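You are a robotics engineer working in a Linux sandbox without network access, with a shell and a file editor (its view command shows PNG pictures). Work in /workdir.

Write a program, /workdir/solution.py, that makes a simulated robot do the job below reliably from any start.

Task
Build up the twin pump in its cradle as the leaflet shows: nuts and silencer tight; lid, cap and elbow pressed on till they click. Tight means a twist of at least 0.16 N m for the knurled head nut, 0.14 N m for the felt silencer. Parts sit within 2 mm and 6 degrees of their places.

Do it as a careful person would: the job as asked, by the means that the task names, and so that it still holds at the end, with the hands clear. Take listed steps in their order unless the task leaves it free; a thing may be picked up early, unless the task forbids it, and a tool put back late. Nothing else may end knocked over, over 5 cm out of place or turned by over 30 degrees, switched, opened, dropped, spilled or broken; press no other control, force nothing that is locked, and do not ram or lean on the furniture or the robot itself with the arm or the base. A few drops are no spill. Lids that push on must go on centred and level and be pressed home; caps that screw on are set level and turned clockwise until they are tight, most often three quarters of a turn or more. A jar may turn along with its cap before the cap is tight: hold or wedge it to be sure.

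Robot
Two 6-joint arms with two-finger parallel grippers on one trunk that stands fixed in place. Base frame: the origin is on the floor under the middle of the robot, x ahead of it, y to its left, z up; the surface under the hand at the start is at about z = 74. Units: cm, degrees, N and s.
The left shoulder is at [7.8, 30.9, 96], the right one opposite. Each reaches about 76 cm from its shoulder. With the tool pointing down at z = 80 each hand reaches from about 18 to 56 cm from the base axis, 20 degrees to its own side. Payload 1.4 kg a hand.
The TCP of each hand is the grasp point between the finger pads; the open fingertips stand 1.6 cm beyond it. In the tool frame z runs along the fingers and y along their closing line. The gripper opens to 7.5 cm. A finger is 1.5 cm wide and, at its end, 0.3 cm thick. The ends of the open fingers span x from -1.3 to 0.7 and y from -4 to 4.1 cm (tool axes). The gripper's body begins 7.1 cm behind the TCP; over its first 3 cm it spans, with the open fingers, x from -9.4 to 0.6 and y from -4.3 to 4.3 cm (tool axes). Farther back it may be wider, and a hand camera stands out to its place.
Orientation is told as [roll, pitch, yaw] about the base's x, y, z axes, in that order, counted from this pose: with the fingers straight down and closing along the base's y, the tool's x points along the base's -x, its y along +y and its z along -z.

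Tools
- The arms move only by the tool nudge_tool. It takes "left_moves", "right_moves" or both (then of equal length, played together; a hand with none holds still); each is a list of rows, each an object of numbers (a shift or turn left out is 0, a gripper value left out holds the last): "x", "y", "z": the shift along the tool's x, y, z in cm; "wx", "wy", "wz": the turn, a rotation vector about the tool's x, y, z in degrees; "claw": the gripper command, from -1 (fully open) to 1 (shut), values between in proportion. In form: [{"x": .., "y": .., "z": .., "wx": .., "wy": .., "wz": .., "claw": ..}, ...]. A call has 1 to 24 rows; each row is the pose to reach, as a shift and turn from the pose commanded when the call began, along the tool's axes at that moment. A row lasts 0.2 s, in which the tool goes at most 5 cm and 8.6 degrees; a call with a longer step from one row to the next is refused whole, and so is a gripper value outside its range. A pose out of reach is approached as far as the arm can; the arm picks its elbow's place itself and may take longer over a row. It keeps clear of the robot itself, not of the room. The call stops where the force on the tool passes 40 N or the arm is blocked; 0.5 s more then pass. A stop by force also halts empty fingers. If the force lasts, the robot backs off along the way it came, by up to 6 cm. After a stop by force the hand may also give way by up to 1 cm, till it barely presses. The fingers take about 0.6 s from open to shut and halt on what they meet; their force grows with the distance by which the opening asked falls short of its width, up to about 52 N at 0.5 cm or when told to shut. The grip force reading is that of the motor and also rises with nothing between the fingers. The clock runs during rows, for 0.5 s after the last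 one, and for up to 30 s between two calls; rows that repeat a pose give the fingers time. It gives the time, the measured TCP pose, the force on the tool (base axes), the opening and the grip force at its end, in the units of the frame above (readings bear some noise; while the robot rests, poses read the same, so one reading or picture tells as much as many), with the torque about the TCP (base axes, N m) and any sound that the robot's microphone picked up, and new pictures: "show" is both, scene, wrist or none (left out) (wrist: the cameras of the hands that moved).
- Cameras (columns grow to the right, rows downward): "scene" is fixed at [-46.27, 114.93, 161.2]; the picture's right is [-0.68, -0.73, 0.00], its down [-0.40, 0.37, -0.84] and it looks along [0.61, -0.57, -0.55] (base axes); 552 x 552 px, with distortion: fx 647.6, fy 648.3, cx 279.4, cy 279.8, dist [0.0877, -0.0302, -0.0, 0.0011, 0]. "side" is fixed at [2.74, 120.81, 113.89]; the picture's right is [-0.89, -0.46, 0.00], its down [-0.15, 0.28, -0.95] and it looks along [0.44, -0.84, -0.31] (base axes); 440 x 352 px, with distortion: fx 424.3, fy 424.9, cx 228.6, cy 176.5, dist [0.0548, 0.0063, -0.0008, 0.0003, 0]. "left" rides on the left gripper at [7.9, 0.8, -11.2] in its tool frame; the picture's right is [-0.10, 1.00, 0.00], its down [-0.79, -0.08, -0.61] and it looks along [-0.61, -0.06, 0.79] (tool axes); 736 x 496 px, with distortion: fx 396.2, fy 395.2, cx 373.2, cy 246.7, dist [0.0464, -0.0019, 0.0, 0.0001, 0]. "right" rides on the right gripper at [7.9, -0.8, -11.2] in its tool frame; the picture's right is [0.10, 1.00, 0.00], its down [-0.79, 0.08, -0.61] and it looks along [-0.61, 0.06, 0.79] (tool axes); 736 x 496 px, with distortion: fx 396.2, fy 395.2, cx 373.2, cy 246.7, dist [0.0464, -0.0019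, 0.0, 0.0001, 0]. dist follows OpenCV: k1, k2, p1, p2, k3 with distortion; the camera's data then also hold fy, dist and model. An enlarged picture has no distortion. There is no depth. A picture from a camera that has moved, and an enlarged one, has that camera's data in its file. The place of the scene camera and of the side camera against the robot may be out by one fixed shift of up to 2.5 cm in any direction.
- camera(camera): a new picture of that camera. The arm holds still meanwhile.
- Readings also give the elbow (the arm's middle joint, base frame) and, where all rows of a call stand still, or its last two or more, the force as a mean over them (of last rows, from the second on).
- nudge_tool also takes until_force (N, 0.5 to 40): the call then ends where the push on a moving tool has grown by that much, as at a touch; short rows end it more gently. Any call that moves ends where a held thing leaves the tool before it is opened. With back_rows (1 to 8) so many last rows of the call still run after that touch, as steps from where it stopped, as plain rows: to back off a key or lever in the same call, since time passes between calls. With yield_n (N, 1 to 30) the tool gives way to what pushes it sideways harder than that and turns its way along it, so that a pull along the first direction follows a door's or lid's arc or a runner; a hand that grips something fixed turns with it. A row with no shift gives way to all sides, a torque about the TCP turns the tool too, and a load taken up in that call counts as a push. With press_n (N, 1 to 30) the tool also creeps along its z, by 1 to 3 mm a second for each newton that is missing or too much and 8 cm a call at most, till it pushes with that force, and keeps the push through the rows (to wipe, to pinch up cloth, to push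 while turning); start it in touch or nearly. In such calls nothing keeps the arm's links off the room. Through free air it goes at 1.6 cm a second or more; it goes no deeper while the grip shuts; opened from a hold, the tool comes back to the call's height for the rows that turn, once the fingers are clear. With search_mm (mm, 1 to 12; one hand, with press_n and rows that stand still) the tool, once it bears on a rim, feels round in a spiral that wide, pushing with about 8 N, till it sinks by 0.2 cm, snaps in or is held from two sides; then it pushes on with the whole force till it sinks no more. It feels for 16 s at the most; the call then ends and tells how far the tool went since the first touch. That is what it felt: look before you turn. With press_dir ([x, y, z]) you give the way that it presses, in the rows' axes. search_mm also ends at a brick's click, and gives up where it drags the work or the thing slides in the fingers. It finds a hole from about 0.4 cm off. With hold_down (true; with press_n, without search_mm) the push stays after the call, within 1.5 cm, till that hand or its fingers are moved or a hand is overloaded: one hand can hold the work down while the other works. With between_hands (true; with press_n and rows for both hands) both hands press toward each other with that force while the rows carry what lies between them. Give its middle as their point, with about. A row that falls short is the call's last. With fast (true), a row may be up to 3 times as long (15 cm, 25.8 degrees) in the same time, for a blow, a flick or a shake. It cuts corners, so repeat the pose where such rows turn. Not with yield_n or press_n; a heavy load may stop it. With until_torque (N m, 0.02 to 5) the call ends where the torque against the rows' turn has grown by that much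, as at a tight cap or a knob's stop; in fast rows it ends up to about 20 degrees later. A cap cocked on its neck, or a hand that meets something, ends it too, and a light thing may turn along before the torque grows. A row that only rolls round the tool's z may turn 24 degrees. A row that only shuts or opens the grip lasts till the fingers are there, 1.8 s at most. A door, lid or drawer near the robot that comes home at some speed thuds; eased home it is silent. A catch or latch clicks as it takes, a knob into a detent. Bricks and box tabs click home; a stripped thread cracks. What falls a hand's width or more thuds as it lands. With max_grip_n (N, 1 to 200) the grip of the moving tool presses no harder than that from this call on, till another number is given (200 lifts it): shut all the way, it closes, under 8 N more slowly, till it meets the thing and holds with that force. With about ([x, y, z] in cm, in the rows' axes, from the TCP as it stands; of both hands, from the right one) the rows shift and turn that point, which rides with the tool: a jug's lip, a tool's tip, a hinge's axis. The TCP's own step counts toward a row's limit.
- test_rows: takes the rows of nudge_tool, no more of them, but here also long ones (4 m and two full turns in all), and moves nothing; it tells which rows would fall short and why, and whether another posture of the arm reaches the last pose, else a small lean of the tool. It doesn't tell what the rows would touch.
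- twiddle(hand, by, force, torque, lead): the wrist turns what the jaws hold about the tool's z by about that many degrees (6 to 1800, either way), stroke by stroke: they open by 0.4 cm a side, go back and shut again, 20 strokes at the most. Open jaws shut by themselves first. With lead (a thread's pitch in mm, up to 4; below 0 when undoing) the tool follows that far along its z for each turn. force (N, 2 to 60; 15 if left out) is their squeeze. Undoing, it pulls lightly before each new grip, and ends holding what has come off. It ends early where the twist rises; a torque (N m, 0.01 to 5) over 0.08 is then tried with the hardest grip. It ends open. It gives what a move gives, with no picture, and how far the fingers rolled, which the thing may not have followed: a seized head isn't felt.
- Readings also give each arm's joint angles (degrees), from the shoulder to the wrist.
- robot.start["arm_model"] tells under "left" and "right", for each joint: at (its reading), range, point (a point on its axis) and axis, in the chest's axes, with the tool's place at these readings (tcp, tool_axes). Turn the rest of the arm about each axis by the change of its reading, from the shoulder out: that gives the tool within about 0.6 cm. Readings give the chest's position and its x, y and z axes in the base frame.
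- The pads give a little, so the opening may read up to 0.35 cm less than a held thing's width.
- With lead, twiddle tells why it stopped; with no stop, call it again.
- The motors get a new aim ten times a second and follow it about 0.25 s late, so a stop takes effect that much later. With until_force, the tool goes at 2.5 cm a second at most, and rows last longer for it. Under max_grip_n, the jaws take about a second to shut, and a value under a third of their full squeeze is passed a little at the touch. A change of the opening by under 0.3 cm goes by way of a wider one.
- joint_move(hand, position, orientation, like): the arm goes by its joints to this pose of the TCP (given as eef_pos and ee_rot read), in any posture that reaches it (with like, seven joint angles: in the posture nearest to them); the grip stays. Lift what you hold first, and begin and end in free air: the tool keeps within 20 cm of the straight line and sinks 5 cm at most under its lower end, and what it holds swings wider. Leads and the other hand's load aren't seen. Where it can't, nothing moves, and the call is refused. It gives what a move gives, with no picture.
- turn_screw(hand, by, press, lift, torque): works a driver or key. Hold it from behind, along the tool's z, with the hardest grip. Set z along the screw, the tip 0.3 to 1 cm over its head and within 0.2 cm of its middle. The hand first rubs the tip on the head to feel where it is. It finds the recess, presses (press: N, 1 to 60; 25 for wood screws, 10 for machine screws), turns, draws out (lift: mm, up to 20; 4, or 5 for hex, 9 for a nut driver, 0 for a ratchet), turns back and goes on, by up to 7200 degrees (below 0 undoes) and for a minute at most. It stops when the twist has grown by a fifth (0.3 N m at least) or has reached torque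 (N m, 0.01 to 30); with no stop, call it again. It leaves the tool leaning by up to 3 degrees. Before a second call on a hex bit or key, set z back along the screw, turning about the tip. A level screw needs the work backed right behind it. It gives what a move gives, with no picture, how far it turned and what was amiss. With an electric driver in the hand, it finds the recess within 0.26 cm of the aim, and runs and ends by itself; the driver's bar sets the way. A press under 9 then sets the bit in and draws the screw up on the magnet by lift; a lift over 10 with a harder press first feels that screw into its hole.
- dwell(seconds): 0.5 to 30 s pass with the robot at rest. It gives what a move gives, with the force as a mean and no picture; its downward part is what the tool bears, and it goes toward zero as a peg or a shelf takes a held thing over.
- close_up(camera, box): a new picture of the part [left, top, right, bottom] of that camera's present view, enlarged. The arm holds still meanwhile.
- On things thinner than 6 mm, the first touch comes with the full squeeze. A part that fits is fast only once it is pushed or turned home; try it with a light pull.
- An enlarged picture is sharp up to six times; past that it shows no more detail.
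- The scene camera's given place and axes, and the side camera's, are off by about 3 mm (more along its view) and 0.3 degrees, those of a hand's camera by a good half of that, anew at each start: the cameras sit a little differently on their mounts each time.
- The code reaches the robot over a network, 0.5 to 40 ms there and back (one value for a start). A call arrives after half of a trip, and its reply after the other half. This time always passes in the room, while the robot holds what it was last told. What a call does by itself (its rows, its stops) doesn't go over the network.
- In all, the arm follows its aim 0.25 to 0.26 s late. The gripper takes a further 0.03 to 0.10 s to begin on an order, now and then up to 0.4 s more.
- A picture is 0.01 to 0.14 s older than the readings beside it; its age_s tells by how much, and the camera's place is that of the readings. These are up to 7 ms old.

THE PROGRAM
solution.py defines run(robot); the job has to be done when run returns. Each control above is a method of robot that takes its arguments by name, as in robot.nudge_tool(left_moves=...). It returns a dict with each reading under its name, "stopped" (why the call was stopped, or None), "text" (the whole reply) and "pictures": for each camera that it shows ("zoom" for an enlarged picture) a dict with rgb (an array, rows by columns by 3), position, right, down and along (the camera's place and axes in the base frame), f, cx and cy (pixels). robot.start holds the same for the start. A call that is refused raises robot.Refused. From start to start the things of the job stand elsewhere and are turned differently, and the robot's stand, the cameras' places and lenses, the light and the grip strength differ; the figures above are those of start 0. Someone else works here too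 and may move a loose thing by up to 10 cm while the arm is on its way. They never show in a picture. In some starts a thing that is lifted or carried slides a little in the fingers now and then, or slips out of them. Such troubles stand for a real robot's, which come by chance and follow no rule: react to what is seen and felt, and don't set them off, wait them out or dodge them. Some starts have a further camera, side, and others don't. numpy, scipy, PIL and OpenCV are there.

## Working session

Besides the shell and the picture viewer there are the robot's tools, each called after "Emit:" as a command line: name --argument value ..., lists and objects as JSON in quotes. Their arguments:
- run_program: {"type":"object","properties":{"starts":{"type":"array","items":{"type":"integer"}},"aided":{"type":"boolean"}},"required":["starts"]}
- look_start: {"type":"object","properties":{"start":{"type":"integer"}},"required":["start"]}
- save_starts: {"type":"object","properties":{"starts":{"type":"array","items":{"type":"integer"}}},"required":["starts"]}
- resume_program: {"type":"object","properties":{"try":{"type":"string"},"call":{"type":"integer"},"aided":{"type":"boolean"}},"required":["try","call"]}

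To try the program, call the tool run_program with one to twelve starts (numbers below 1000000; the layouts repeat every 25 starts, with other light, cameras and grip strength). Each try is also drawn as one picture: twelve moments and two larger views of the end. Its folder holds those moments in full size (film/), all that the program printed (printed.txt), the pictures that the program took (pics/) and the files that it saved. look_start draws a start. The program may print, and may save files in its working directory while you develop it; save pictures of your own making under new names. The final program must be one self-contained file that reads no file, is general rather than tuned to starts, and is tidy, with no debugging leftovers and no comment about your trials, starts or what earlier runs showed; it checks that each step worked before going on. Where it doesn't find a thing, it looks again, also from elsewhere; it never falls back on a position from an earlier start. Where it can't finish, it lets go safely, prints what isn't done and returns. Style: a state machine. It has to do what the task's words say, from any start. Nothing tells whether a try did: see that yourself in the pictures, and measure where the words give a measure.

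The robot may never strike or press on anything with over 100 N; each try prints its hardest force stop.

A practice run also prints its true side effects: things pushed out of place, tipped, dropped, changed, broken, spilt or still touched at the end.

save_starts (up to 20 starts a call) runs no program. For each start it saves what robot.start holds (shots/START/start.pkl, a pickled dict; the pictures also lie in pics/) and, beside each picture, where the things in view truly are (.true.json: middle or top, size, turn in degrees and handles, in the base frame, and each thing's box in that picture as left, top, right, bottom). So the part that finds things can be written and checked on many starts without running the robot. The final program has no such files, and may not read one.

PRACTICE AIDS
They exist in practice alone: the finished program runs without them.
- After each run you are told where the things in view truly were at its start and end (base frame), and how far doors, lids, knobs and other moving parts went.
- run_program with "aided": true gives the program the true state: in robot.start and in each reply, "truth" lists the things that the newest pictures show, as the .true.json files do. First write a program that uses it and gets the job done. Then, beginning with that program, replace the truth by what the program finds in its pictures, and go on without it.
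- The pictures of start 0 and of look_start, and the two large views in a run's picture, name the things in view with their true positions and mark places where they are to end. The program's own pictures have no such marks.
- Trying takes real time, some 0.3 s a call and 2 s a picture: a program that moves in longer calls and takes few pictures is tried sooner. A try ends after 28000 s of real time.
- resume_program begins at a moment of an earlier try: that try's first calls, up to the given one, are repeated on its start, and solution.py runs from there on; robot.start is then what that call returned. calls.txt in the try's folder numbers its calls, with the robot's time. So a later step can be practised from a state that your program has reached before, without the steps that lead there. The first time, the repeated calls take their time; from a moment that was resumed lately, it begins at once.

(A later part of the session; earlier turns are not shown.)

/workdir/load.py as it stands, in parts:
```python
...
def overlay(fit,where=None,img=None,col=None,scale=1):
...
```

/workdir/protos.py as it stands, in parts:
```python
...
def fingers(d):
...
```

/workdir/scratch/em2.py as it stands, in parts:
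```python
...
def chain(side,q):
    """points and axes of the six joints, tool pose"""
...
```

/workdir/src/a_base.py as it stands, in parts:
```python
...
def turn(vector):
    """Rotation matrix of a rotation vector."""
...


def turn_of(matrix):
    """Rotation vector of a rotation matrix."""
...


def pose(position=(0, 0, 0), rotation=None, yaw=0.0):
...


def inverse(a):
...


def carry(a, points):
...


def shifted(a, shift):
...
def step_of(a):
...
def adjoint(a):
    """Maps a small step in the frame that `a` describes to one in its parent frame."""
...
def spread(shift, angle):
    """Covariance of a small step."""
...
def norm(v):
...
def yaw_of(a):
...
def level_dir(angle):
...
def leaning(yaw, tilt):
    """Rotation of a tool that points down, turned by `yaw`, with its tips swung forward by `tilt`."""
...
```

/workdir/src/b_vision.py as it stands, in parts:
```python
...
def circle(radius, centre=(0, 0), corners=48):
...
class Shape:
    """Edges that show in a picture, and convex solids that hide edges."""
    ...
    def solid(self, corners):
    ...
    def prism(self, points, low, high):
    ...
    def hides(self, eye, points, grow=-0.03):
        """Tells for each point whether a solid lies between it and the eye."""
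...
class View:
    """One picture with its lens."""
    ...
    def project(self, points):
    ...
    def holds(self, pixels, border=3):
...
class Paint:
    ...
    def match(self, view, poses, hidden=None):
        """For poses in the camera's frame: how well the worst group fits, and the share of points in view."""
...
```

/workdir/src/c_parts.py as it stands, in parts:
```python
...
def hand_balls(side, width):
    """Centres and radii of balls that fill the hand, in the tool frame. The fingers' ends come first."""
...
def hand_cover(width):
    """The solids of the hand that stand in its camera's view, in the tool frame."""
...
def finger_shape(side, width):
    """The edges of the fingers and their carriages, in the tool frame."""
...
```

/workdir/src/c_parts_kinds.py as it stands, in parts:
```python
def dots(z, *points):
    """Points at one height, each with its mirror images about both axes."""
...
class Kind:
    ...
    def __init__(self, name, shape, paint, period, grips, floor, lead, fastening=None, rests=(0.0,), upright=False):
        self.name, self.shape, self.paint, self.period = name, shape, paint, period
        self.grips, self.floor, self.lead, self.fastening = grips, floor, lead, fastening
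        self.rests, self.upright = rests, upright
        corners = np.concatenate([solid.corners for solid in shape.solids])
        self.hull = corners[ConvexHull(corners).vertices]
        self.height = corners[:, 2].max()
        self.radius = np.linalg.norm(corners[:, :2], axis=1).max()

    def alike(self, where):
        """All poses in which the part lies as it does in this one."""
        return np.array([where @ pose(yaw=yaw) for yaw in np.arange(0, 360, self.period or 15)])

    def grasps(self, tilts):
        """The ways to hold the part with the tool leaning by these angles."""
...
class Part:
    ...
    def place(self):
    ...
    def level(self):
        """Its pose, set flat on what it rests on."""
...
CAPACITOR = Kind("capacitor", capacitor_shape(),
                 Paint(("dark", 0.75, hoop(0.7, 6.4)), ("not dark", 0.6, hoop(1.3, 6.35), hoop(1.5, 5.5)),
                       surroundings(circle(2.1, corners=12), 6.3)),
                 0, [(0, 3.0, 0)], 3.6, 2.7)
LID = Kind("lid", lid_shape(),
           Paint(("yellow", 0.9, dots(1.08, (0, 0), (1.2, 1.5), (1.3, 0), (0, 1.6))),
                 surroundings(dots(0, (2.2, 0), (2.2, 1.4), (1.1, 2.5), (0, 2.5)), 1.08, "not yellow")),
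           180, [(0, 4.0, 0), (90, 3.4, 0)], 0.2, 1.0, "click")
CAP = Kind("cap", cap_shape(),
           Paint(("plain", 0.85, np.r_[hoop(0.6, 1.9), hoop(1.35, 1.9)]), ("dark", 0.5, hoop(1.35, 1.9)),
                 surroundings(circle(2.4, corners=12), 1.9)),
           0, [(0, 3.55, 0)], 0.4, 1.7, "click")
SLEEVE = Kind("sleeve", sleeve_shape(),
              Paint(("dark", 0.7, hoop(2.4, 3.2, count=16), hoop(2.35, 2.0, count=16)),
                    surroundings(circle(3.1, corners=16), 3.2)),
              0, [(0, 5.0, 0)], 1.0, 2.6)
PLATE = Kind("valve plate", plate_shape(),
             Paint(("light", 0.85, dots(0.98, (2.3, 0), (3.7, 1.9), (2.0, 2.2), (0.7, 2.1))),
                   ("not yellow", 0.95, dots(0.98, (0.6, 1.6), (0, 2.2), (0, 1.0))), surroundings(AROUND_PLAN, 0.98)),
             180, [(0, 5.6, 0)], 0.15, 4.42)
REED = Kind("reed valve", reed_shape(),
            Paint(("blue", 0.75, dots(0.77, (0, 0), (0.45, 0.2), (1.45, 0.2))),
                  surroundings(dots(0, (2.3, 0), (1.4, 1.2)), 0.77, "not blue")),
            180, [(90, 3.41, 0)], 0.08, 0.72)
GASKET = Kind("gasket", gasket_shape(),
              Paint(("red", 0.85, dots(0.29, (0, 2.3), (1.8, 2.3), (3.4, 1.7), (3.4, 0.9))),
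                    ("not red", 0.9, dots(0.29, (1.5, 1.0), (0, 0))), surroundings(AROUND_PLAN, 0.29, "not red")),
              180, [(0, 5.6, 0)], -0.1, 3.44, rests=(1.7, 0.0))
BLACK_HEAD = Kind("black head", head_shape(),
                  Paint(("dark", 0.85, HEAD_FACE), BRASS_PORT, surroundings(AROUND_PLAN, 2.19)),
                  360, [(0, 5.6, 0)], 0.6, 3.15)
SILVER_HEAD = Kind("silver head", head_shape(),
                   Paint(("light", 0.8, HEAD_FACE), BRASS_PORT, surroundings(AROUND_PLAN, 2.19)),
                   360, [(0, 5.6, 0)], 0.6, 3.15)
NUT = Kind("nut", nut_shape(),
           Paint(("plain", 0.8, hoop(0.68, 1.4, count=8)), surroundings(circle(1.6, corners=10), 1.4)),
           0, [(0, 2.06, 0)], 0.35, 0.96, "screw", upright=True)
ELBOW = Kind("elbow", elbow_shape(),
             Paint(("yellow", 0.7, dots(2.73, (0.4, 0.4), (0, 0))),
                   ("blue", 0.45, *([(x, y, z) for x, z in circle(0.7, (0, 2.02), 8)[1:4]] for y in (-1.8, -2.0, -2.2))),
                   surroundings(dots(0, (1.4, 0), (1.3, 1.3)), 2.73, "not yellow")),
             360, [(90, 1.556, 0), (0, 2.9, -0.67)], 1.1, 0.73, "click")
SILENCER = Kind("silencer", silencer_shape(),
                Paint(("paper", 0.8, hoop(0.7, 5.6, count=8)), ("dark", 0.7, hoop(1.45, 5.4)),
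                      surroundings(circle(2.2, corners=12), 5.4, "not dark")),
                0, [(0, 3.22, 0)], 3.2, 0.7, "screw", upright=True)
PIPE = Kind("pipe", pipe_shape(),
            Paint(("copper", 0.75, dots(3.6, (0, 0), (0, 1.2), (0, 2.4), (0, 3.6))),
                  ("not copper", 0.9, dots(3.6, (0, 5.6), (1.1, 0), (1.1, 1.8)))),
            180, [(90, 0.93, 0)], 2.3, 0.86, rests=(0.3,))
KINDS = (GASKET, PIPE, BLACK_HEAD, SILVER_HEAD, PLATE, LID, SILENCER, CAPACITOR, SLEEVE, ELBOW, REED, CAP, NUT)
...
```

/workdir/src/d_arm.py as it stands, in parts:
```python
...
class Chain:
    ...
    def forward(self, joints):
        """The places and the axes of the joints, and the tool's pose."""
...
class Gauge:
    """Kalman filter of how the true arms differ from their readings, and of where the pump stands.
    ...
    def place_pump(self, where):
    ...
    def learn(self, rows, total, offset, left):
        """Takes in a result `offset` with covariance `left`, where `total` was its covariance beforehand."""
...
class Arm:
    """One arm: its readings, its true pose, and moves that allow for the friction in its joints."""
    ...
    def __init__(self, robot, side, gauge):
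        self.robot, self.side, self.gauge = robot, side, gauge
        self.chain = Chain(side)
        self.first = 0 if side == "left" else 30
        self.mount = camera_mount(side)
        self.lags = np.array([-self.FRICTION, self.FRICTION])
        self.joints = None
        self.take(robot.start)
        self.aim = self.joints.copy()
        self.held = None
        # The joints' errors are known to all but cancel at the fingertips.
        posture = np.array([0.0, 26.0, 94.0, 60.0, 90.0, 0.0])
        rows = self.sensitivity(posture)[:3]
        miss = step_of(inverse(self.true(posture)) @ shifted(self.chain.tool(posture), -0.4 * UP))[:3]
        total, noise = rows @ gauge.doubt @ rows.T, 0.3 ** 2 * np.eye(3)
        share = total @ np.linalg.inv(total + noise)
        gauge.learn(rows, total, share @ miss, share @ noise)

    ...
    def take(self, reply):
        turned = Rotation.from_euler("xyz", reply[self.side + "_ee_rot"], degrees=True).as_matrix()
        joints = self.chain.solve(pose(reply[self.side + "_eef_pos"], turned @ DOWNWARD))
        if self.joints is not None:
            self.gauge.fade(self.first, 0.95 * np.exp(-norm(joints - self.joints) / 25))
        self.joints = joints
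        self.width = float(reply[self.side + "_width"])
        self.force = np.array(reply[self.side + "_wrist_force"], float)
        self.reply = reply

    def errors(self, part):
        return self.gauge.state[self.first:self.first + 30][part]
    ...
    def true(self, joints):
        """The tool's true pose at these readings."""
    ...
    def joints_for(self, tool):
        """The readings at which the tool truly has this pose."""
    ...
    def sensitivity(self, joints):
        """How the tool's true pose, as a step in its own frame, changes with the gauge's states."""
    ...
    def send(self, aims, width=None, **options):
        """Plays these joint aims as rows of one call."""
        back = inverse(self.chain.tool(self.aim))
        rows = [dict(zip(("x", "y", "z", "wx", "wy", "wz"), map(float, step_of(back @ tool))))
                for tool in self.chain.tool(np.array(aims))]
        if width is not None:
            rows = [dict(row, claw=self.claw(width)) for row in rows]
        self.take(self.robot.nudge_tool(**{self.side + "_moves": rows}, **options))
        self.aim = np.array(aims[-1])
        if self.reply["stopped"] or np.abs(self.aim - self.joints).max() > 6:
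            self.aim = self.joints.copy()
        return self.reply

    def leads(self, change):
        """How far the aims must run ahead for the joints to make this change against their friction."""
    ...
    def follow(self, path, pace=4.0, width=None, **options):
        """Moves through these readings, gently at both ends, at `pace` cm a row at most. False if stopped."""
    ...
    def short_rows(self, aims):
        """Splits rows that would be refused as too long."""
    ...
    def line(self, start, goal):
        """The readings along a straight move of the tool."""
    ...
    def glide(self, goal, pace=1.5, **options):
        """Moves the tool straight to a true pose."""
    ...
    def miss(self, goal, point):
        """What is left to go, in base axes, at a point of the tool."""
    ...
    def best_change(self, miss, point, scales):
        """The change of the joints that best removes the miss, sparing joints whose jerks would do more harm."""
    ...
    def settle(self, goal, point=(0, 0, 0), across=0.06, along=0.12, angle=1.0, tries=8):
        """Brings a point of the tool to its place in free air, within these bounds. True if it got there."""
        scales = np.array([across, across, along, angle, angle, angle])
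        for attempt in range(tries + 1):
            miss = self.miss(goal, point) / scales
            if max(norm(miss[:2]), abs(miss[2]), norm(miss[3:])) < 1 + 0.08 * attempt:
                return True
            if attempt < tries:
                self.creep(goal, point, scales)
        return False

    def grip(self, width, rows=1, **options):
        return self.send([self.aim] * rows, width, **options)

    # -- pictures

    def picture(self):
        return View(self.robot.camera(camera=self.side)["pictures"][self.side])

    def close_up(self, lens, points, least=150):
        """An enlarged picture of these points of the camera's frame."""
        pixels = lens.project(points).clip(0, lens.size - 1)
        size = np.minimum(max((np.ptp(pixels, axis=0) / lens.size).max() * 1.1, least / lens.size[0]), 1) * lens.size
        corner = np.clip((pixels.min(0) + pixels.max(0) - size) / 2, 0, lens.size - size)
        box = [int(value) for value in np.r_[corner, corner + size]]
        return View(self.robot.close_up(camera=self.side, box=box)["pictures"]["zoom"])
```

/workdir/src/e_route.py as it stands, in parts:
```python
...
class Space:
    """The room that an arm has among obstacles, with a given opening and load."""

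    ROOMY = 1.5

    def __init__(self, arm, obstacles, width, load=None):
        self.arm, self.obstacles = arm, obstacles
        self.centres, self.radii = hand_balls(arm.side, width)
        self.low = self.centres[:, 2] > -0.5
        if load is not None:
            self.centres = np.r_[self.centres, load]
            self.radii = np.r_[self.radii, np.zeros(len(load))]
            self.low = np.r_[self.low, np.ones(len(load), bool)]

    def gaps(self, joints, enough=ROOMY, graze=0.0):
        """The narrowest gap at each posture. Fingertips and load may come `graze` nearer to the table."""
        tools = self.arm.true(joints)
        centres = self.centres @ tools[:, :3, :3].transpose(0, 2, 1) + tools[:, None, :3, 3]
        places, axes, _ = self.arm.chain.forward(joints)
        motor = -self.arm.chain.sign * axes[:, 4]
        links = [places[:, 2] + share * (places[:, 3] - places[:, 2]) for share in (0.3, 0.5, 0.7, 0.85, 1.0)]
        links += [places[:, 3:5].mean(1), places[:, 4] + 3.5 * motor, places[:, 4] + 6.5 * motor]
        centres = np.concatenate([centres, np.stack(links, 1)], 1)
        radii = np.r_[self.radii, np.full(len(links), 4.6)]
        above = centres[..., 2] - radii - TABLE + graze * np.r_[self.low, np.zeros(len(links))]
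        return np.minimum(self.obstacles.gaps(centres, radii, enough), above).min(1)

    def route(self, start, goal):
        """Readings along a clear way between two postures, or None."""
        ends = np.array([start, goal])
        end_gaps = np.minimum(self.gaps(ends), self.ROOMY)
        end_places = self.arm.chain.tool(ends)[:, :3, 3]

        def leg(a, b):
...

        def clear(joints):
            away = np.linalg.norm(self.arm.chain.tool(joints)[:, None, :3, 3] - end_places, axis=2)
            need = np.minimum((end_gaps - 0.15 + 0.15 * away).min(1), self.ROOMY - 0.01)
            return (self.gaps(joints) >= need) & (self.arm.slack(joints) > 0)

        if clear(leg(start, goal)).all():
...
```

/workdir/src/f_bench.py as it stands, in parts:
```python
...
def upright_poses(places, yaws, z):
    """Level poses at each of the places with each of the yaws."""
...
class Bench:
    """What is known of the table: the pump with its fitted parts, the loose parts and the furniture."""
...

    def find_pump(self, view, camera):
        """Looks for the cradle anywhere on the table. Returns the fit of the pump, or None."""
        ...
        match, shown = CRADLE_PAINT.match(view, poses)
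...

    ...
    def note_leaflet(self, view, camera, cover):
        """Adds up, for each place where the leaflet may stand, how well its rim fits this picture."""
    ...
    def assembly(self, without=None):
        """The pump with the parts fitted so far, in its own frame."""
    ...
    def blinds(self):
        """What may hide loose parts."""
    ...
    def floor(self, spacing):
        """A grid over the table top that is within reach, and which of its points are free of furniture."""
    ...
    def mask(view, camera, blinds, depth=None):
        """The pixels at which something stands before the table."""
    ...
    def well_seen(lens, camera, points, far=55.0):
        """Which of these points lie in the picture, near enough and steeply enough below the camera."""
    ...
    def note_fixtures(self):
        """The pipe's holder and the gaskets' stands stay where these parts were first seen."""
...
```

```bash
cd /workdir && python3 - <<'E'
s=open('src/d_arm.py').read()
s=s.replace("        self.held = None\n","")
a=s.index("    def close_up(self")
s=s[:a]+'''    def close_up(self, lens, points, sharpness=55.0):
        """An enlarged picture of these points of the camera's frame, with at most so many pixels to the cm."""
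        pixels = lens.project(points).clip(0, lens.size - 1)
        least = lens.focal[0] / (sharpness * points[:, 2].mean())
        size = np.clip(max((np.ptp(pixels, axis=0) / lens.size).max() * 1.1, least), 0.17, 1) * lens.size
        corner = np.clip((pixels.min(0) + pixels.max(0) - size) / 2, 0, lens.size - size)
        box = [int(value) for value in np.r_[corner, corner + size]]
        return View(self.robot.close_up(camera=self.side, box=box)["pictures"]["zoom"])

'''
s=s.replace('''    def grip(self, width, rows=1, **options):
        return self.send([self.aim] * rows, width, **options)
''','''    def grip(self, width, rows=1, **options):
        return self.send([self.aim] * rows, width, **options)

    def regain(self):
        """Makes the aim known again after the robot has moved it by itself. Needs free air."""
        aim = self.chain.tool(self.aim)
        angles = Rotation.from_matrix(aim[:3, :3] @ DOWNWARD).as_euler("xyz", degrees=True)
        self.take(self.robot.joint_move(hand=self.side, position=aim[:3, 3].tolist(), orientation=angles.tolist(),
                                        like=list(self.reply[self.side + "_joint angles"])))
        self.astray = False
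''')
s=s.replace('''        if self.reply["stopped"] or np.abs(self.aim - self.joints).max() > 6:
            self.aim = self.joints.copy()
''','''        if self.reply["stopped"] or "press_n" in options or np.abs(self.aim - self.joints).max() > 6:
            self.aim, self.astray = self.joints.copy(), True
''')
s=s.replace("        self.aim = self.joints.copy()\n        # The","        self.aim, self.astray = self.joints.copy(), True\n        # The")
s=s.replace("        self.reply = reply\n","        self.reply = reply\n        self.clicks += \"click\" in reply.get(\"text\", \"\")\n").replace("        self.joints = None\n","        self.joints, self.clicks = None, 0\n")
s=s.replace("scales = np.array([across, across, along, angle, angle, angle])","scales = np.array([across, across, along, angle, angle, 0.7 * angle])")
open('src/d_arm.py','w').write(s)

s=open('src/e_route.py').read()
s=s.replace('''    def gaps(self, joints, enough=ROOMY, graze=0.0):
        """The narrowest gap at each posture. Fingertips and load may come `graze` nearer to the table."""
''','''    def gaps(self, joints, enough=ROOMY, graze=0.0):
        """The narrowest gap at each posture. Fingertips and load may come `graze` nearer to the table."""
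        return np.minimum(*self.room(joints, enough, graze))

    def room(self, joints, enough=ROOMY, graze=0.0):
        """For each posture, the gap to the obstacles and the height over the table."""
''').replace("return np.minimum(self.obstacles.gaps(centres, radii, enough), above).min(1)","return self.obstacles.gaps(centres, radii, enough).min(1), above.min(1)")
s=s.replace("        end_gaps = np.minimum(self.gaps(ends), self.ROOMY)\n","        end_gaps, end_heights = self.room(ends)\n")
s=s.replace('''            need = np.minimum((end_gaps - 0.15 + 0.15 * away).min(1), self.ROOMY - 0.01)
            return (self.gaps(joints) >= need) & (self.arm.slack(joints) > 0)
''','''            gaps, heights = self.room(joints)
            roomy = gaps >= np.minimum((end_gaps - 0.15 + 0.15 * away).min(1), self.ROOMY - 0.2)
            high = heights >= np.minimum((end_heights - 0.5 + 0.25 * away).min(1), self.HIGH)
            return roomy & high & (self.arm.slack(joints) > min(self.arm.slack(ends).min() - 0.1, 0))
''').replace("    ROOMY = 1.5\n","    ROOMY, HIGH = 1.7, 7.8\n")
open('src/e_route.py','w').write(s)

s=open('src/c_parts_kinds.py').read()
s=s.replace('''        self.radius = np.linalg.norm(corners[:, :2], axis=1).max()
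''','''        self.radius = np.linalg.norm(corners[:, :2], axis=1).max()
        low, high = corners.min(0), corners.max(0)
        lattice = np.array(list(itertools.product(*(np.linspace(a, b, int((b - a) / 1.6) + 2) for a, b in zip(low, high)))))
        radial = np.linalg.norm(lattice[:, :2], axis=1, keepdims=True)
        self.bulk = np.c_[lattice[:, :2] * np.minimum(self.radius / np.maximum(radial, 1e-6), 1), lattice[:, 2]]
''')
open('src/c_parts_kinds.py','w').write(s)
E
cat > src/g_hand.py <<'E'


# ---------------------------------------------------------------- looking and handling

class Trouble(Exception):
    """A step did not go as planned."""


def withdrawn(tools, straight, rise):
    """Tool poses lifted by `rise`: straight up for the first stretch, then also back along the fingers."""
    back = UP - tools[..., :3, 2]
    lifted = np.array(tools)
    lifted[..., :3, 3] += min(rise, straight) * UP + max(rise - straight, 0) * back / back[..., 2:]
    return lifted


class Hand(Arm):
    """An arm at work on the bench."""

    CLEAR = 8.5

    def __init__(self, robot, side, bench):
        super().__init__(robot, side, bench.gauge)
        self.bench, self.other = bench, None
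        self.lens = View(robot.start["pictures"][side])
        self.part = self.grasp = self.hold = None
        self.random = np.random.default_rng(0)

    # -- getting about

    def bulk(self):
        """The room that this arm takes up."""
        centres = np.r_[carry(self.tool, hand_balls(self.side, self.width)[0]), self.chain.forward(self.joints)[0][2:]]
        shape = Shape().solid((centres[:, None] + 4.5 * np.r_[np.eye(3), -np.eye(3)]).reshape(-1, 3))
        return shape.prism(circle(7, self.chain.foot[:2], 8), 86, 125)

    def obstacles(self, without=None):
        return self.bench.obstacles(without).add(self.other.bulk())

    def travel(self, joints, width=None):
        """Goes to a posture by a clear way."""
        load = carry(self.hold, self.part.kind.bulk) if self.part else None
        path = Space(self, self.obstacles(), max(self.width, width or 0), load).route(self.joints, joints)
        if path is None:
            raise Trouble("no clear way")
        if not self.follow(path, 3.0 if self.part else 4.0, width):
            raise Trouble("the arm was stopped on its way")
        if self.astray:
            self.regain()

    def slide(self, goal, pace=1.5, **options):
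        if not self.glide(goal, pace, **options):
            raise Trouble("the hand met something")

    def park(self):
        sign = self.chain.sign
        joints = self.joints_for(pose([22, -52 * sign, 102], leaning(-50 * sign, 5)))
        if np.abs(joints - self.joints).max() > 8:
            self.travel(joints)

    def rate(self, tools, width, obstacles, straight, rise, need=0.3):
        """The cost of working at each of these poses and of leaving it upward; infinite if that can't be done."""
        costs, space = np.zeros(len(tools)), Space(self, obstacles, width)
        heights = np.linspace(0, rise, int(rise / 2.2) + 2)
        postures = [self.joints_for(withdrawn(tools, straight, height)) for height in heights]
        slack = np.min([self.slack(joints) for joints in postures], 0)
        costs += np.where(slack > 2, 0.1 * np.maximum(12 - slack, 0) + 0.003 * np.abs(postures[0][:, 5]), np.inf)
        narrowest = np.full(len(tools), 1.2)
        for joints in postures:
            alive = np.flatnonzero(np.isfinite(costs) & (narrowest > need))
            if len(alive):
                narrowest[alive] = np.minimum(narrowest[alive], space.gaps(joints[alive], 1.2, graze=2.0))
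        return np.where(narrowest > need, costs + 2 * (1.2 - narrowest), np.inf)

    def outlooks(self, count=200):
        """Random postures high over the table."""
        draws = self.random.uniform([20, -80, 90, -10, -115], [62, 80, 112, 55, 115], (8 * count, 5))
        joints = self.joints_for(np.array([
            pose(self.chain.foot * [1, 1, 0] + far * level_dir(swing) + z * UP, leaning(swing, tilt) @ turn([0, 0, roll]))
            for far, swing, z, tilt, roll in draws]))
        joints = joints[self.slack(joints) > 6]
        gaps, heights = Space(self, self.obstacles(), self.OPEN).room(joints, 4.0)
        return joints[(gaps > 3.5) & (heights > 12)][:count]

    def sees(self, joints, points, blinds, far=52.0):
        """For each posture, how steeply the camera sees each point; 0 where it doesn't see it well."""
        cover, values = self.cover(), []
        for camera in self.true(joints) @ self.mount:
            seen = carry(inverse(camera), points)
            good = Bench.well_seen(self.lens, camera, points, far) & self.lens.holds(self.lens.project(seen), 35)
            good[good] = ~cover.hides(np.zeros(3), seen[good], 0.5) & ~blinds.hides(camera[:3, 3], points[good], 0.8)
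            values.append(good * ((camera[2, 3] - points[:, 2]) / np.linalg.norm(seen, axis=1)) ** 2)
        return np.array(values)

    # -- looking

    def cover(self, load=True):
        """What the hand puts before its camera, in the camera's frame."""
        shape = Shape().add(hand_cover(self.width), inverse(self.mount))
        return shape.add(self.part.kind.shape, inverse(self.mount) @ self.hold) if self.part and load else shape

    def zoom(self, points, sharpness=55.0):
        return self.close_up(self.lens, carry(inverse(self.camera), points), sharpness)

    def find_mount(self):
        """Finds how the camera sits on the hand, from the fingers at two openings."""
        doubt = adjoint(self.mount) @ spread(0.12, 0.25) @ adjoint(self.mount).T
        for width in (2.6, self.OPEN):
            self.grip(width, 3)
            fit = Fit(self.picture(), finger_shape(self.side, self.width), inverse(self.mount), doubt).run(2, 500)
            if fit.score > 0.4:
                self.mount, doubt = inverse(fit.pose), fit.left

    def sight(self, view, shape, where, own, cover, on_pump=False, keep=2, tries=800):
        """Fits a shape that should stand at `where`, give or take `own` and what the gauge leaves open."""
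        rows = -adjoint(inverse(where) @ self.tool) @ self.sensitivity(self.links)
        if on_pump:
            rows[:, Gauge.PUMP] = adjoint(inverse(where) @ self.gauge.pump)
        doubt = rows @ self.gauge.doubt @ rows.T + own
        return Fit(view, shape, inverse(self.camera) @ where, doubt, cover).run(keep, tries), rows

    def trust(self, fit, rows):
        self.gauge.learn(rows, fit.doubt, fit.offset, fit.left)

    def see_pump(self, view, extra=None, keep=2, tries=800):
        """Sets the gauge by the pump in this picture. True if the pump showed well enough."""
        cover = self.cover()
        if extra:
            cover.add(extra.kind.shape, inverse(self.camera) @ self.gauge.pump @ extra.pose)
        fit, rows = self.sight(view, self.bench.assembly(), self.gauge.pump, spread(0.01, 0.05), cover, True, keep, tries)
        if fit.score > 0.55 and fit.count > 90:
            self.trust(fit, rows)
            return True
        return False

    def see_part(self, part, doubt):
        """Measures a loose part anew from close by. True if it is there."""
        kind = part.kind
        view = self.zoom(carry(part.pose, kind.hull * [1 + 2 * doubt / kind.radius, 1 + 2 * doubt / kind.radius, 1]))
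        cover = self.cover().add(self.bench.obstacles(part), inverse(self.camera))
        own = spread([doubt, doubt, 0.04], [0.25, 0.25, 8 * doubt if kind.period else 0.1])
        fit, rows = self.sight(view, kind.shape, part.level, own, cover)
        if fit.score < 0.55 or kind.paint.match(view, fit.pose[None], self.bench.mask(
                view, self.camera, self.bench.blinds().add(self.cover(), self.camera)))[0][0] < 0.6:
            return False
        self.trust(fit, rows)
        part.pose, part.rank = self.camera @ fit.pose, fit.score
        return True

    def see_hold(self, view):
        """Measures how the part lies in the fingers. Raises Trouble if it isn't there."""
        kind, cover = self.part.kind, self.cover(load=False)
        if abs(self.width - self.grasp.width + 0.15) > 0.45:
            raise Trouble("the %s is not in the fingers" % kind.name)
        lever = adjoint(inverse(self.hold) @ pose([0, 0, 1.0]))
        best = None
        for shift, swing, tries in ((0.1, 1.5, 300), (0.5, 9.0, 1500)):
            doubt = lever @ spread([shift, 0.04, shift], [0.8, swing, 0.8]) @ lever.T
            fit = Fit(view, kind.shape, inverse(self.mount) @ self.hold, doubt, cover).run(2, tries)
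            best = fit if best is None or fit.score > best.score + 0.05 else best
            if best.score > 0.75:
                break
        if best.score < 0.45:
            raise Trouble("the %s doesn't show in the fingers" % kind.name)
        self.hold = self.mount @ best.pose

    # -- handling loose parts

    def pick(self, part, grasp):
        """From above a part that has just been measured, takes it and lifts it clear."""
        kind, nip = part.kind, (0, 0, 1.0)
        straight = 1.5 if part.rest else 0.5
        self.slide(withdrawn(grasp.tool(part.pose), straight, min(kind.height - kind.floor + 0.8, 4.0)), 2.0)
        if not self.see_part(part, 0.2):
            raise Trouble("the %s is no longer there" % kind.name)
        goal = grasp.tool(part.pose)
        self.slide(withdrawn(goal, straight, 0.5), 1.0)
        self.settle(shifted(goal, 0.3 * UP), nip, 0.08, 0.2, 1.5, 4)
        self.settle(goal, nip, 0.1, 0.08, 1.5, 3)
        hold = inverse(self.tool) @ part.pose
        self.grip(grasp.width + 0.5)
        self.grip(0.0)
        if abs(self.width - grasp.width + 0.15) > 0.4:
            self.grip(grasp.wide)
            self.leave(straight, self.CLEAR)
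            raise Trouble("the fingers missed the %s" % kind.name)
        hold[1, :] = grasp.hold[1, :]
        self.part, self.grasp = part, grasp
        self.hold = pose(hold[:3, 3], Rotation.from_matrix(hold[:3, :3]).as_matrix())
        self.bench.loose.remove(part)
        self.leave(straight, self.CLEAR, 1.5)

    def leave(self, straight, rise, pace=2.0):
        """Lifts the hand clear."""
        tool = self.tool
        bend = withdrawn(tool, straight, straight)
        path = np.r_[self.line(tool, bend), self.line(bend, withdrawn(tool, straight, rise))]
        self.follow(path[:max(np.argmax(np.r_[self.slack(path), -1] < 0), 1)], pace)

    def let_go(self, straight, rise):
        """Opens the fingers, gently at first, and lifts them off the part."""
        grasp, self.part = self.grasp, None
        self.grip(grasp.loose, 2)
        self.leave(straight, rise, 1.2)

    def put(self, where):
        """Sets the held part down on the table."""
        part, kind = self.part, self.part.kind
        self.travel(self.joints_for(withdrawn(where @ inverse(self.hold), 1.5, self.CLEAR)))
        self.slide(withdrawn(where @ inverse(self.hold), 1.5, 1.5), 2.0)
        self.see_hold(self.zoom(carry(self.tool @ self.hold, kind.hull)))
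        goal = where @ inverse(self.hold)
        self.settle(shifted(goal, 0.6 * UP), self.hold[:3, 3], 0.3, 0.2, 0.8, 4)
        self.touch_down(goal)
        part.pose, part.rest = self.tool @ self.hold, 0.0
        part.pose = part.level
        self.bench.loose.append(part)
        self.grip(self.grasp.loose, 2)
        self.grip(self.grasp.wide)
        self.part = None
        self.leave(1.5, self.CLEAR)

    def sink(self, depth, rows=1):
        """Aims the tool lower by this much from where it is aimed. Returns how far it went."""
        before, point = self.tool, self.hold[:3, 3] if self.part else (0, 0, 1.5)
        change = self.best_change(np.r_[-depth * UP, 0, 0, 0], point, np.array([0.05, 0.05, 0.05, 1.0, 1.0, 1.0]))
        way, lag = np.sign(change), self.aim - self.joints
        start = self.aim + np.where(way * (self.leads(way) - lag) > 0, self.leads(way) - lag, 0)
        self.send(self.short_rows([start + change * k / rows for k in range(1, rows + 1)]))
        return (carry(before, point) - carry(self.tool, point))[2]

    def touch_down(self, goal):
        """Lowers the tool in short steps till it rests on something near this pose."""
        short = 0.0
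        for _ in range(12):
            height = (self.tool - goal)[2, 3]
            depth = np.clip(0.6 * height, 0.15, 0.4)
            short = max(short + depth - self.sink(depth) - 0.03, 0)
            if short > 0.2 and height < 0.6 or short > 0.6 or height < -0.7:
                return

    # -- fitting

    def line_up(self, seat, height):
        """Brings the held part exactly over its seat, by pictures of both."""
        kind = self.part.kind
        for _ in range(4):
            spot = self.gauge.pump @ seat
            self.settle(shifted(spot, height * UP) @ inverse(self.hold), self.hold[:3, 3], 0.05, 0.15, 0.8, 6)
            before = inverse(self.gauge.pump) @ self.tool @ self.hold
            view = self.zoom(np.r_[carry(self.tool @ self.hold, kind.hull), carry(spot, kind.hull)], 42.0)
            self.see_hold(view)
            if not self.see_pump(view):
                self.see_pump(self.picture())
            after = inverse(self.gauge.pump) @ self.tool @ self.hold
            if np.linalg.norm(carry(after, kind.bulk[[0, -1]]) - carry(before, kind.bulk[[0, -1]]), axis=1).max() < 0.2:
                break
        self.settle(shifted(self.gauge.pump @ seat, height * UP) @ inverse(self.hold), self.hold[:3, 3], 0.05, 0.2, 0.8, 5)

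    def over(self, seat):
        """How high the held part is over its seat."""
        return (self.tool @ self.hold - self.gauge.pump @ seat)[2, 3]

    def enter(self, seat, depth):
        """Lowers the held part till it is this near to its seat. False if it sticks on the way."""
        short = 0.0
        while self.over(seat) > depth:
            down = 0.25 if self.over(seat) > self.part.kind.lead - 0.6 else 0.5
            down = min(down, self.over(seat) - depth + 0.15)
            short = max(short + down - self.sink(down) - 0.04, 0)
            if short > 0.8 or self.reply["stopped"]:
                return False
        return True

    def push(self, force, rows=6):
        """Presses straight down with this force."""
        down = -self.tool[2, :3]
        self.send([self.aim] * rows, press_n=force, press_dir=down.tolist())

    def twiddle(self, degrees, lead, torque):
        self.take(self.robot.twiddle(hand=self.side, by=degrees, force=25, torque=torque, lead=lead))
        self.aim, self.astray = self.joints.copy(), True
E
cat > src/h_job.py <<'E'


# ---------------------------------------------------------------- the job

class Step:
    """One part of the leaflet and its seat in the pump's frame."""

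    def __init__(self, kind, x, y, z, yaw=0.0):
        self.kind, self.seat = kind, pose([x, y, z], yaw=yaw)
        self.clear = max(kind.lead + 1.5, 19.5 - z if abs(y) > 3 else 0)


def leaflet_steps():
    steps = [Step(CAPACITOR, 6, 0, 7.4), Step(LID, -4.5, 0, 9.5), Step(CAP, 6, 0, 12.8)]
    for kind, z in ((SLEEVE, 10.7), (PLATE, 13.9), (REED, 14.88), (GASKET, 14.88)):
        steps += [Step(kind, 0, y, z) for y in BANKS]
    steps += [Step(BLACK_HEAD, 0, 6, 15.17), Step(SILVER_HEAD, 0, -6, 15.17, 180)]
    steps += [Step(NUT, x, y, 17.36) for y in BANKS for x in STUDS]
    return steps + [Step(ELBOW, 0, -7.2, 16.63), Step(SILENCER, 0, 7.2, 16.66), Step(PIPE, 0, 0, 16.5)]


class Plan:
    """Which hand takes which part how, and where it brings it: to its seat or to a place on the table."""

    def __init__(self, cost, hand, part, grasp, target, to_seat):
        self.cost, self.hand, self.part, self.grasp, self.target, self.to_seat = cost, hand, part, grasp, target, to_seat


class Job:
    """The state machine. Each state is a method that returns the name of the next one."""

    ROUNDS = 14

    def __init__(self, robot):
        self.robot = robot
        self.bench = Bench(Gauge())
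        self.hands = [Hand(robot, side, self.bench) for side in ("left", "right")]
        for hand, other in zip(self.hands, self.hands[::-1]):
            hand.other = other
        self.steps = leaflet_steps()
        self.fitter = self.plan = None
        self.rounds = 0
        self.state = "prepare"

    def run(self):
        while self.state:
            self.advance()

    def advance(self):
        try:
            self.state = getattr(self, self.state)()
        except (Trouble, self.robot.Refused) as trouble:
            print("%s: %s" % (self.state, trouble))
            self.state = "recover"

    @property
    def step(self):
        return self.steps[0]

    def lacking(self):
        """The kinds of which fewer parts are known than are still needed."""
        needed, known = [step.kind for step in self.steps], [part.kind for part in self.bench.loose]
        return [kind for kind in KINDS if known.count(kind) < needed.count(kind)]

    def use(self, hand):
        hand.other.park()
        return hand

    # -- getting to know the bench

    def prepare(self):
        for hand in self.hands:
            hand.leave(0, max(100 - hand.tool[2, 3], 1))
            hand.park()
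            hand.find_mount()
        return "find_pump"

    def find_pump(self):
        for camera in ("scene", "side"):
            for picture in (self.robot.start["pictures"].get(camera), None):
                if picture is None and camera not in self.robot.start["pictures"]:
                    continue
                view = View(picture or self.robot.camera(camera=camera)["pictures"][camera])
                fit = self.bench.find_pump(view, view.stated)
                if fit:
                    self.bench.place_pump(view.stated @ fit.pose)
                    self.bench.note_leaflet(view, self.bench.gauge.pump @ inverse(fit.pose), Shape())
                    return "calibrate"
        raise Trouble("the pump is not in sight")

    def calibrate(self):
        """Learns each arm's errors by looking at the pump from several sides."""
        pump = self.bench.gauge.pump
        self.fitter = self.hands[0 if pump[1, 3] > 0 else 1]
        marks = carry(pump, np.r_[dots(11, (4, 8), (4, 3), (0, 0)), dots(18, (3.4, 6)), dots(1, (6, 11))])
        for hand in (self.fitter, self.fitter.other):
            postures = self.use(hand).outlooks(400)
            worth = np.sqrt(hand.sees(postures, marks, Shape(), 55.0)).sum(1)
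            seen = 0
            for _ in range(7):
                joints = postures[np.argmax(worth)]
                worth *= 1 - np.exp(-(np.linalg.norm(postures - joints, axis=1) / 60) ** 2)
                hand.travel(joints)
                seen += hand.see_pump(hand.picture(), None, 4, 2500)
                if seen == 3:
                    break
            else:
                raise Trouble("the pump doesn't show to the %s hand" % hand.side)
        return "survey"

    def survey(self):
        self.search(KINDS)
        self.bench.note_fixtures()
        return "choose"

    def search(self, kinds, near=None):
        """Looks over the table with both hands till no part of these kinds is lacking."""
        grid, free = self.bench.floor(2.0)
        cells = grid[free] + UP
        need = np.ones(len(cells)) if near is None else 0.02 + (np.linalg.norm(cells - near, axis=1) < 13)
        offers = {}
        for hand in self.hands:
            postures = hand.outlooks()
            offers[hand] = postures, hand.sees(postures, cells, self.bench.blinds())
        last = next((hand for hand in self.hands if hand is getattr(self.plan, "hand", None)), self.fitter.other)
        for _ in range(24):
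            wanted = [kind for kind in self.lacking() if kind in kinds]
            if not wanted:
                return
            gains = {hand: offers[hand][1] @ need * (1 if hand is last else 0.5) for hand in self.hands}
            last = max(self.hands, key=lambda hand: gains[hand].max())
            joints, values = (offer[np.argmax(gains[last])] for offer in offers[last])
            need *= 1 - 0.95 * np.sqrt(values)
            self.use(last).travel(joints, Arm.OPEN)
            view = last.picture()
            last.see_pump(view)
            self.bench.note_leaflet(view, last.camera, last.cover())
            self.bench.scan(view, last.camera, last.cover(), self.lacking())

    # -- planning

    def choose(self):
        if not self.steps:
            return "finish"
        self.rounds += 1
        if self.rounds > self.ROUNDS:
            return "give_up"
        kind = self.step.kind
        if not any(part.kind is kind for part in self.bench.loose):
            self.search([kind])
            return "choose"
        parts = [part for part in self.bench.loose if part.kind is kind]
        seatings = self.seatings()
        for planner in (self.direct_plans, self.staging_plans):
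            plans = [plan for part in parts for plan in planner(part, seatings)]
            if plans:
                self.plan = min(plans, key=lambda plan: plan.cost)
                return "approach"
        raise Trouble("no way to take the %s" % kind.name)

    def seatings(self):
        """The grasps with which the fitter can seat the present part, each with its cost and the seat's pose."""
        kind, obstacles, found = self.step.kind, self.bench.obstacles(), []
        seats = kind.alike(self.step.seat)
        for grasp in kind.grasps([0] if kind.upright else [0, 10, 20]):
            tools = withdrawn(grasp.tool(self.bench.gauge.pump @ seats), 1, 0.6)
            costs = self.fitter.rate(tools, grasp.loose, obstacles, 20, self.step.clear, 0.05)
            if np.isfinite(costs.min()):
                found.append((costs.min() + 0.04 * grasp.tilt, grasp, seats[np.argmin(costs)]))
        return found

    def pick_costs(self, hand, part, grasp, poses, obstacles):
        """For each pose of the part, the cost of the best way to reach it with this grasp, and that way."""
        ways = poses[:, None] @ part.kind.alike(np.eye(4))
        costs = hand.rate(grasp.tool(ways.reshape(-1, 4, 4)), grasp.wide, obstacles, 1.5, Hand.CLEAR).reshape(len(poses), -1)
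        return costs.min(1), ways[np.arange(len(poses)), costs.argmin(1)]

    def direct_plans(self, part, seatings):
        obstacles = self.bench.obstacles(part)
        for cost, grasp, seat in seatings:
            costs, _ = self.pick_costs(self.fitter, part, grasp, part.level[None], obstacles)
            if np.isfinite(costs[0]):
                yield Plan(cost + costs[0], self.fitter, part, grasp, seat, True)

    def staging_plans(self, part, seatings):
        """Plans that bring the part to where the fitter can take it as it needs to."""
        kind, obstacles, takes = part.kind, self.bench.obstacles(part), []
        for hand, grasp in itertools.product(self.hands, kind.grasps(range(0, 56, 5))):
            cost = self.pick_costs(hand, part, grasp, part.level[None], obstacles)[0][0]
            if np.isfinite(cost):
                takes.append((cost + 0.03 * grasp.tilt, hand, grasp))
        if not takes:
            return
        grid, free = self.bench.floor(2.0)
        spots = grid[free]
        room = obstacles.gaps(spots + 0.5 * UP, kind.radius, 4.0)
        for cost, hand, grasp in sorted(takes, key=lambda take: take[0])[:6]:
            far = [np.linalg.norm((spots - arm.chain.foot)[:, :2], axis=1) for arm in (self.fitter, hand)]
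            worth = room - 0.2 * np.maximum(far[0] - 42, 0) - 0.2 * np.maximum(np.abs(far[1] - 36 - 0.35 * grasp.tilt) - 8, 0)
            best = np.argsort(-np.where(room > 1.0, worth, -99))[:25]
            poses = upright_poses(spots[best[room[best] > 1.0]], range(0, kind.period or 1, 20), TABLE)
            puts, ways = self.pick_costs(hand, part, grasp, poses, obstacles)
            poses, ways, puts = (values[np.isfinite(puts)] for values in (poses, ways, puts))
            if len(poses):
                totals = puts + np.min([later + self.pick_costs(self.fitter, part, second, poses, obstacles)[0]
                                        for later, second, _ in seatings], 0)
                if np.isfinite(totals.min()):
                    yield Plan(cost + totals.min(), hand, part, grasp, ways[np.argmin(totals)], False)
                    return

    # -- moving parts

    def approach(self):
        plan, hand, part = self.plan, self.use(self.plan.hand), self.plan.part
        way = self.pick_costs(hand, part, plan.grasp, part.level[None], self.bench.obstacles(part))[1][0]
        part.pose = way
        hand.travel(hand.joints_for(withdrawn(plan.grasp.tool(way), 1.5, Hand.CLEAR)), plan.grasp.wide)
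        if not hand.see_part(part, 0.6):
            self.bench.loose.remove(part)
            self.search([part.kind], part.place)
            return "choose"
        return "take"

    def take(self):
        self.plan.hand.pick(self.plan.part, self.plan.grasp)
        return "bring" if self.plan.to_seat else "stage"

    def stage(self):
        self.plan.hand.put(self.plan.target)
        return "choose"

    def bring(self):
        hand, seat = self.fitter, self.plan.target
        hand.travel(hand.joints_for(shifted(self.bench.gauge.pump @ seat, self.step.clear * UP) @ inverse(hand.hold)))
        view = hand.picture()
        hand.see_hold(view)
        hand.see_pump(view)
        return "insert"

    def insert(self):
        hand, seat, kind = self.fitter, self.plan.target, self.step.kind
        for _ in range(4):
            hand.settle(shifted(self.bench.gauge.pump @ seat, hand.over(seat) * UP) @ inverse(hand.hold),
                        hand.hold[:3, 3], 0.12, 0.5, 1.5, 3)
            hand.slide(shifted(self.bench.gauge.pump @ seat, (kind.lead + 0.6) * UP) @ inverse(hand.hold), 1.0)
            hand.line_up(seat, kind.lead + 0.45)
            if hand.enter(seat, 0.6 if kind is GASKET else 0.0) or hand.over(seat) < max(kind.lead - 0.7, 0.3) or kind.fastening:
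                return kind.fastening or "release"
            hand.leave(9, kind.lead + 1 - hand.over(seat), 0.8)
        raise Trouble("the %s doesn't go on" % kind.name)

    def click(self):
        hand = self.fitter
        clicks = hand.clicks
        for force in (10, 20, 30):
            hand.push(force)
            if hand.clicks > clicks:
                break
        return "release"

    def screw(self):
        self.fitter.twiddle(1800, 1.0, 0.22)
        return "release"

    def release(self):
        hand = self.fitter
        self.plan.part.pose = inverse(self.bench.gauge.pump) @ hand.tool @ hand.hold
        hand.let_go(20, self.step.clear)
        return "check"

    def check(self):
        hand, part, seat = self.fitter, self.plan.part, self.plan.target
        hand.grip(min(self.plan.grasp.width + 3, Arm.OPEN))
        view = hand.zoom(carry(self.bench.gauge.pump @ seat, part.kind.hull), 36.0)
        part.pose = seat
        hand.see_pump(view, part)
        cover = hand.cover().add(self.bench.assembly(), inverse(hand.camera) @ self.bench.gauge.pump)
        fit, _ = hand.sight(view, part.kind.shape, self.bench.gauge.pump @ seat, spread([0.08, 0.08, 0.4], 1.5), cover, True)
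        part.pose = inverse(self.bench.gauge.pump) @ hand.camera @ fit.pose
        self.bench.fitted.append(part)
        self.steps.pop(0)
        self.rounds = 0
        return "choose"

    def recover(self):
        return "give_up"

    def give_up(self):
        print("Not done: " + ", ".join(step.kind.name for step in self.steps))
        return None

    def finish(self):
        for hand in self.hands:
            hand.park()
        return None


def run(robot):
    Job(robot).run()
E
cat > dev.py <<'E'
"""dev wrapper: logs, checkpoints, overlays. solution.py = `from dev import *` + settings while developing"""
from load import *
import load, traceback, io
class Tap:
    def __init__(s,robot,count=0): s.r=robot; s.start=robot.start; s.Refused=robot.Refused; s.n=count; s.t=robot.start['time_s']; s.texts=open('texts.txt','w'); s.truth=None
    def __getattr__(s,name):
        def f(**kw):
            try: o=getattr(s.r,name)(**kw)
            finally: s.n+=1
            s.t=o.get('time_s',s.t)
            if name not in('camera','close_up'): s.texts.write('#%d %s %s\n%s\n'%(s.n,name,{k:(len(v) if 'moves' in k else v) for k,v in kw.items()},o['text'])); s.texts.flush()
            return o
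        return f
TAP=[None]; LOG=[None]
def log(*a):
    LOG[0].write('%4d %6.1f '%(TAP[0].n,TAP[0].t)+' '.join(np.array2string(x,precision=2,suppress_small=True,max_line_width=200) if isinstance(x,np.ndarray) else '%.2f'%x if isinstance(x,float) else str(x) for x in a)+'\n'); LOG[0].flush()
class P(pickle.Pickler):
    def persistent_id(s,o):
        if isinstance(o,Tap): return 'robot'
        if isinstance(o,Kind): return 'kind:'+o.name
        if o is load.HOLDER: return 'HOLDER'
        if o is load.STAND: return 'STAND'
class U(pickle.Unpickler):
    def persistent_load(s,i): return TAP[0] if i=='robot' else [k for k in KINDS if k.name==i[5:]][0] if i.startswith('kind') else getattr(load,i)
def wrapm(cls,name,after):
    old=getattr(cls,name)
    def new(s,*a,**k):
        r=old(s,*a,**k); after(s,r,*a,**k); return r
    setattr(cls,name,new)
NAMES={id(k.shape):k.name for k in KINDS}; QUIET=[0]
def fit_log(f,r,*a,**k):
    if QUIET[0] or not TAP[0]: return
    n=NAMES.get(id(f.shape),'pump' if len(f.shape.solids)>5 else 'other'); log('   fit',n,f.score,f.count,f.offset)
    os.makedirs('ov',exist_ok=True); cv2.imwrite('ov/%04d_%s.jpg'%(TAP[0].n,n.replace(' ','_')),overlay(f)[...,::-1],[1,85])
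wrapm(Fit,'run',fit_log)
_scan=Bench.scan
def scan(s,*a):
    QUIET[0]=1
    try: _scan(s,*a)
    finally: QUIET[0]=0
    if TAP[0]: log('   scan',len(s.loose))
Bench.scan=scan
wrapm(Arm,'settle',lambda s,r,goal,point=(0,0,0),*a,**k: log('   settle',r,s.miss(goal,point)))
wrapm(Arm,'grip',lambda s,r,w,*a,**k: log('   grip',float(w),'->',s.width,r[s.side+'_finger_force']))
def rel(s):
    if s.part is None: return (s.tool@[0,0,1.5,1])[:3]
    T=inverse(s.gauge.pump)@s.tool@s.hold; return np.r_[T[:3,3],turn_of(T@pose(yaw=-yaw_of(T)))[:2],yaw_of(T)]
wrapm(Hand,'sink',lambda s,r,d,*a: log('   sink',float(d),float(r),rel(s),s.force,s.clicks))
wrapm(Hand,'push',lambda s,r,f,*a: log('   push',f,rel(s),s.force,s.clicks))
wrapm(Hand,'twiddle',lambda s,r,*a: log('   twiddle',rel(s),s.reply['text'][:400]))
wrapm(Hand,'see_hold',lambda s,r,*a: log('   hold',step_of(inverse(s.grasp.hold)@s.hold)))
def describe(job):
    p=job.plan
    if job.state in('approach','drag') and p: return '%s %s at %s tilt %s cost %.1f -> %s'%(p.hand.side,p.part.kind.name,p.part.place[:2].round(1),p.grasp.tilt if p.grasp else '',p.cost,'seat' if p.to_seat is True else p.target[:2,3].round(1))
    return ''
def dev_run(robot,resume=None,setup=None,until=None):
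    """resume=(try folder, call)"""
    TAP[0]=Tap(robot,resume[1] if resume else 0); LOG[0]=open('log.txt','w'); os.makedirs('ck',exist_ok=True)
    if resume:
        job=U(open('/workdir/runs/%s/ck/%d.pkl'%resume,'rb')).load()
    else: job=Job(TAP[0])
    if setup: setup(job)
    t0=time.process_time()
    while job.state and not (until and until(job)):
        lens=[h.lens for h in job.hands]
        for h in job.hands: h.lens._slopes=h.lens._distances=h.lens._colours=None; h.lens.rgb=None; h.reply={k:v for k,v in h.reply.items() if k!='pictures'}
        P(open('ck/%d.pkl'%TAP[0].n,'wb')).dump(job)
        log(job.state.upper(),job.steps[0].kind.name if job.steps else '',describe(job),'cpu %.0f'%(time.process_time()-t0))
        n=len(job.bench.fitted)
        try: job.advance()
        except Exception: traceback.print_exc(); log(traceback.format_exc()); break
        if len(job.bench.fitted)>n: p=job.bench.fitted[-1]; log('FITTED',p.kind.name,np.r_[p.place,turn_of(p.pose@pose(yaw=-yaw_of(p.pose)))[:2],yaw_of(p.pose)])
    print('fitted',len(job.bench.fitted),'pump',job.bench.gauge.pump[:3,3] if job.bench.leaflets is not None else '')
    return job
E
cat > solution.py <<'E'
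import sys; sys.path[:0]=['/workdir/scratch','/workdir']
from dev import *
def run(robot): dev_run(robot,until=lambda j:len(j.bench.fitted)>=5)
E
./py -c "import dev"
```

```text
(no output)
```

Emit:
run_program --starts '[22]' --aided true

```text
start 22: the program ran to its end; ended at 142 s after 69 calls; force stops 0; side effects: none; picture: runs/014_start22/film.png
truly, at the start (base frame, cm): twin cylinder sleeve middle [63.8, 49.7, 75.6], turned -168.0 degrees; pegged valve plate middle [50.5, 44.9, 74.8], turned -162.0 degrees; reed valve middle [35.7, 51.4, 74.4], turned -114.0 degrees; head gasket middle [35.5, 68.0, 75.8], turned -90.0 degrees; black intake head middle [56.2, 66.2, 75.1], turned -82.0 degrees; twin cylinder sleeve middle [58.3, 18.8, 75.6], turned 100.0 degrees; pegged valve plate middle [42.7, 4.9, 74.8], turned 72.0 degrees; reed valve middle [27.4, 3.6, 74.4], turned -21.0 degrees; head gasket middle [52.0, -16.0, 75.8], turned -90.0 degrees; silver outlet head middle [38.4, -20.0, 75.1], turned -168.0 degrees; copper link pipe middle [24.0, 26.0, 76.4], turned -90.0 degrees; twin pump capacitor middle [21.0, 52.6, 77.6], turned -70.0 degrees; knurled head nut middle [49.7, 16.7, 74.7], turned -48.0 degrees; knurled head nut middle [22.1, 71.3, 74.7], turned -97.0 degrees; knurled head nut middle [51.5, -5.6, 74.7], turned 96.0 degrees; knurled head nut middle [44.3, -4.8, 74.7], turned -113.0 degrees
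truly, at the end (base frame, cm): twin cylinder sleeve middle [63.8, 49.7, 75.6], turned -168.0 degrees; pegged valve plate middle [50.5, 44.9, 74.8], turned -162.0 degrees; reed valve middle [35.7, 51.4, 74.4], turned -114.0 degrees; head gasket middle [35.5, 68.0, 75.8], turned -90.0 degrees; black intake head middle [56.2, 66.2, 75.1], turned -82.0 degrees; twin cylinder sleeve middle [58.3, 18.8, 75.6], turned 100.0 degrees; pegged valve plate middle [42.7, 4.9, 74.8], turned 72.0 degrees; reed valve middle [27.4, 3.6, 74.4], turned -21.0 degrees; head gasket middle [52.0, -16.0, 75.8], turned -90.0 degrees; silver outlet head middle [38.4, -20.0, 75.1], turned -168.0 degrees; copper link pipe middle [24.0, 26.0, 76.4], turned -90.0 degrees; twin pump capacitor middle [20.9, 52.7, 77.6], turned -63.0 degrees; knurled head nut middle [49.7, 16.7, 74.7], turned -48.0 degrees; knurled head nut middle [22.1, 71.3, 74.7], turned -97.0 degrees; knurled head nut middle [51.5, -5.6, 74.7], turned 96.0 degrees; knurled head nut middle [44.3, -4.8, 74.7], turned -113.0 degrees
bring: the arm was stopped on its way
Not done: capacitor, lid, cap, sleeve, sleeve, valve plate, valve plate, reed valve, reed valve, gasket, gasket, black head, silver head, nut, nut, nut, nut, elbow, silencer, pipe
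fitted 0 pump [37.3  26.37 74.19]
```

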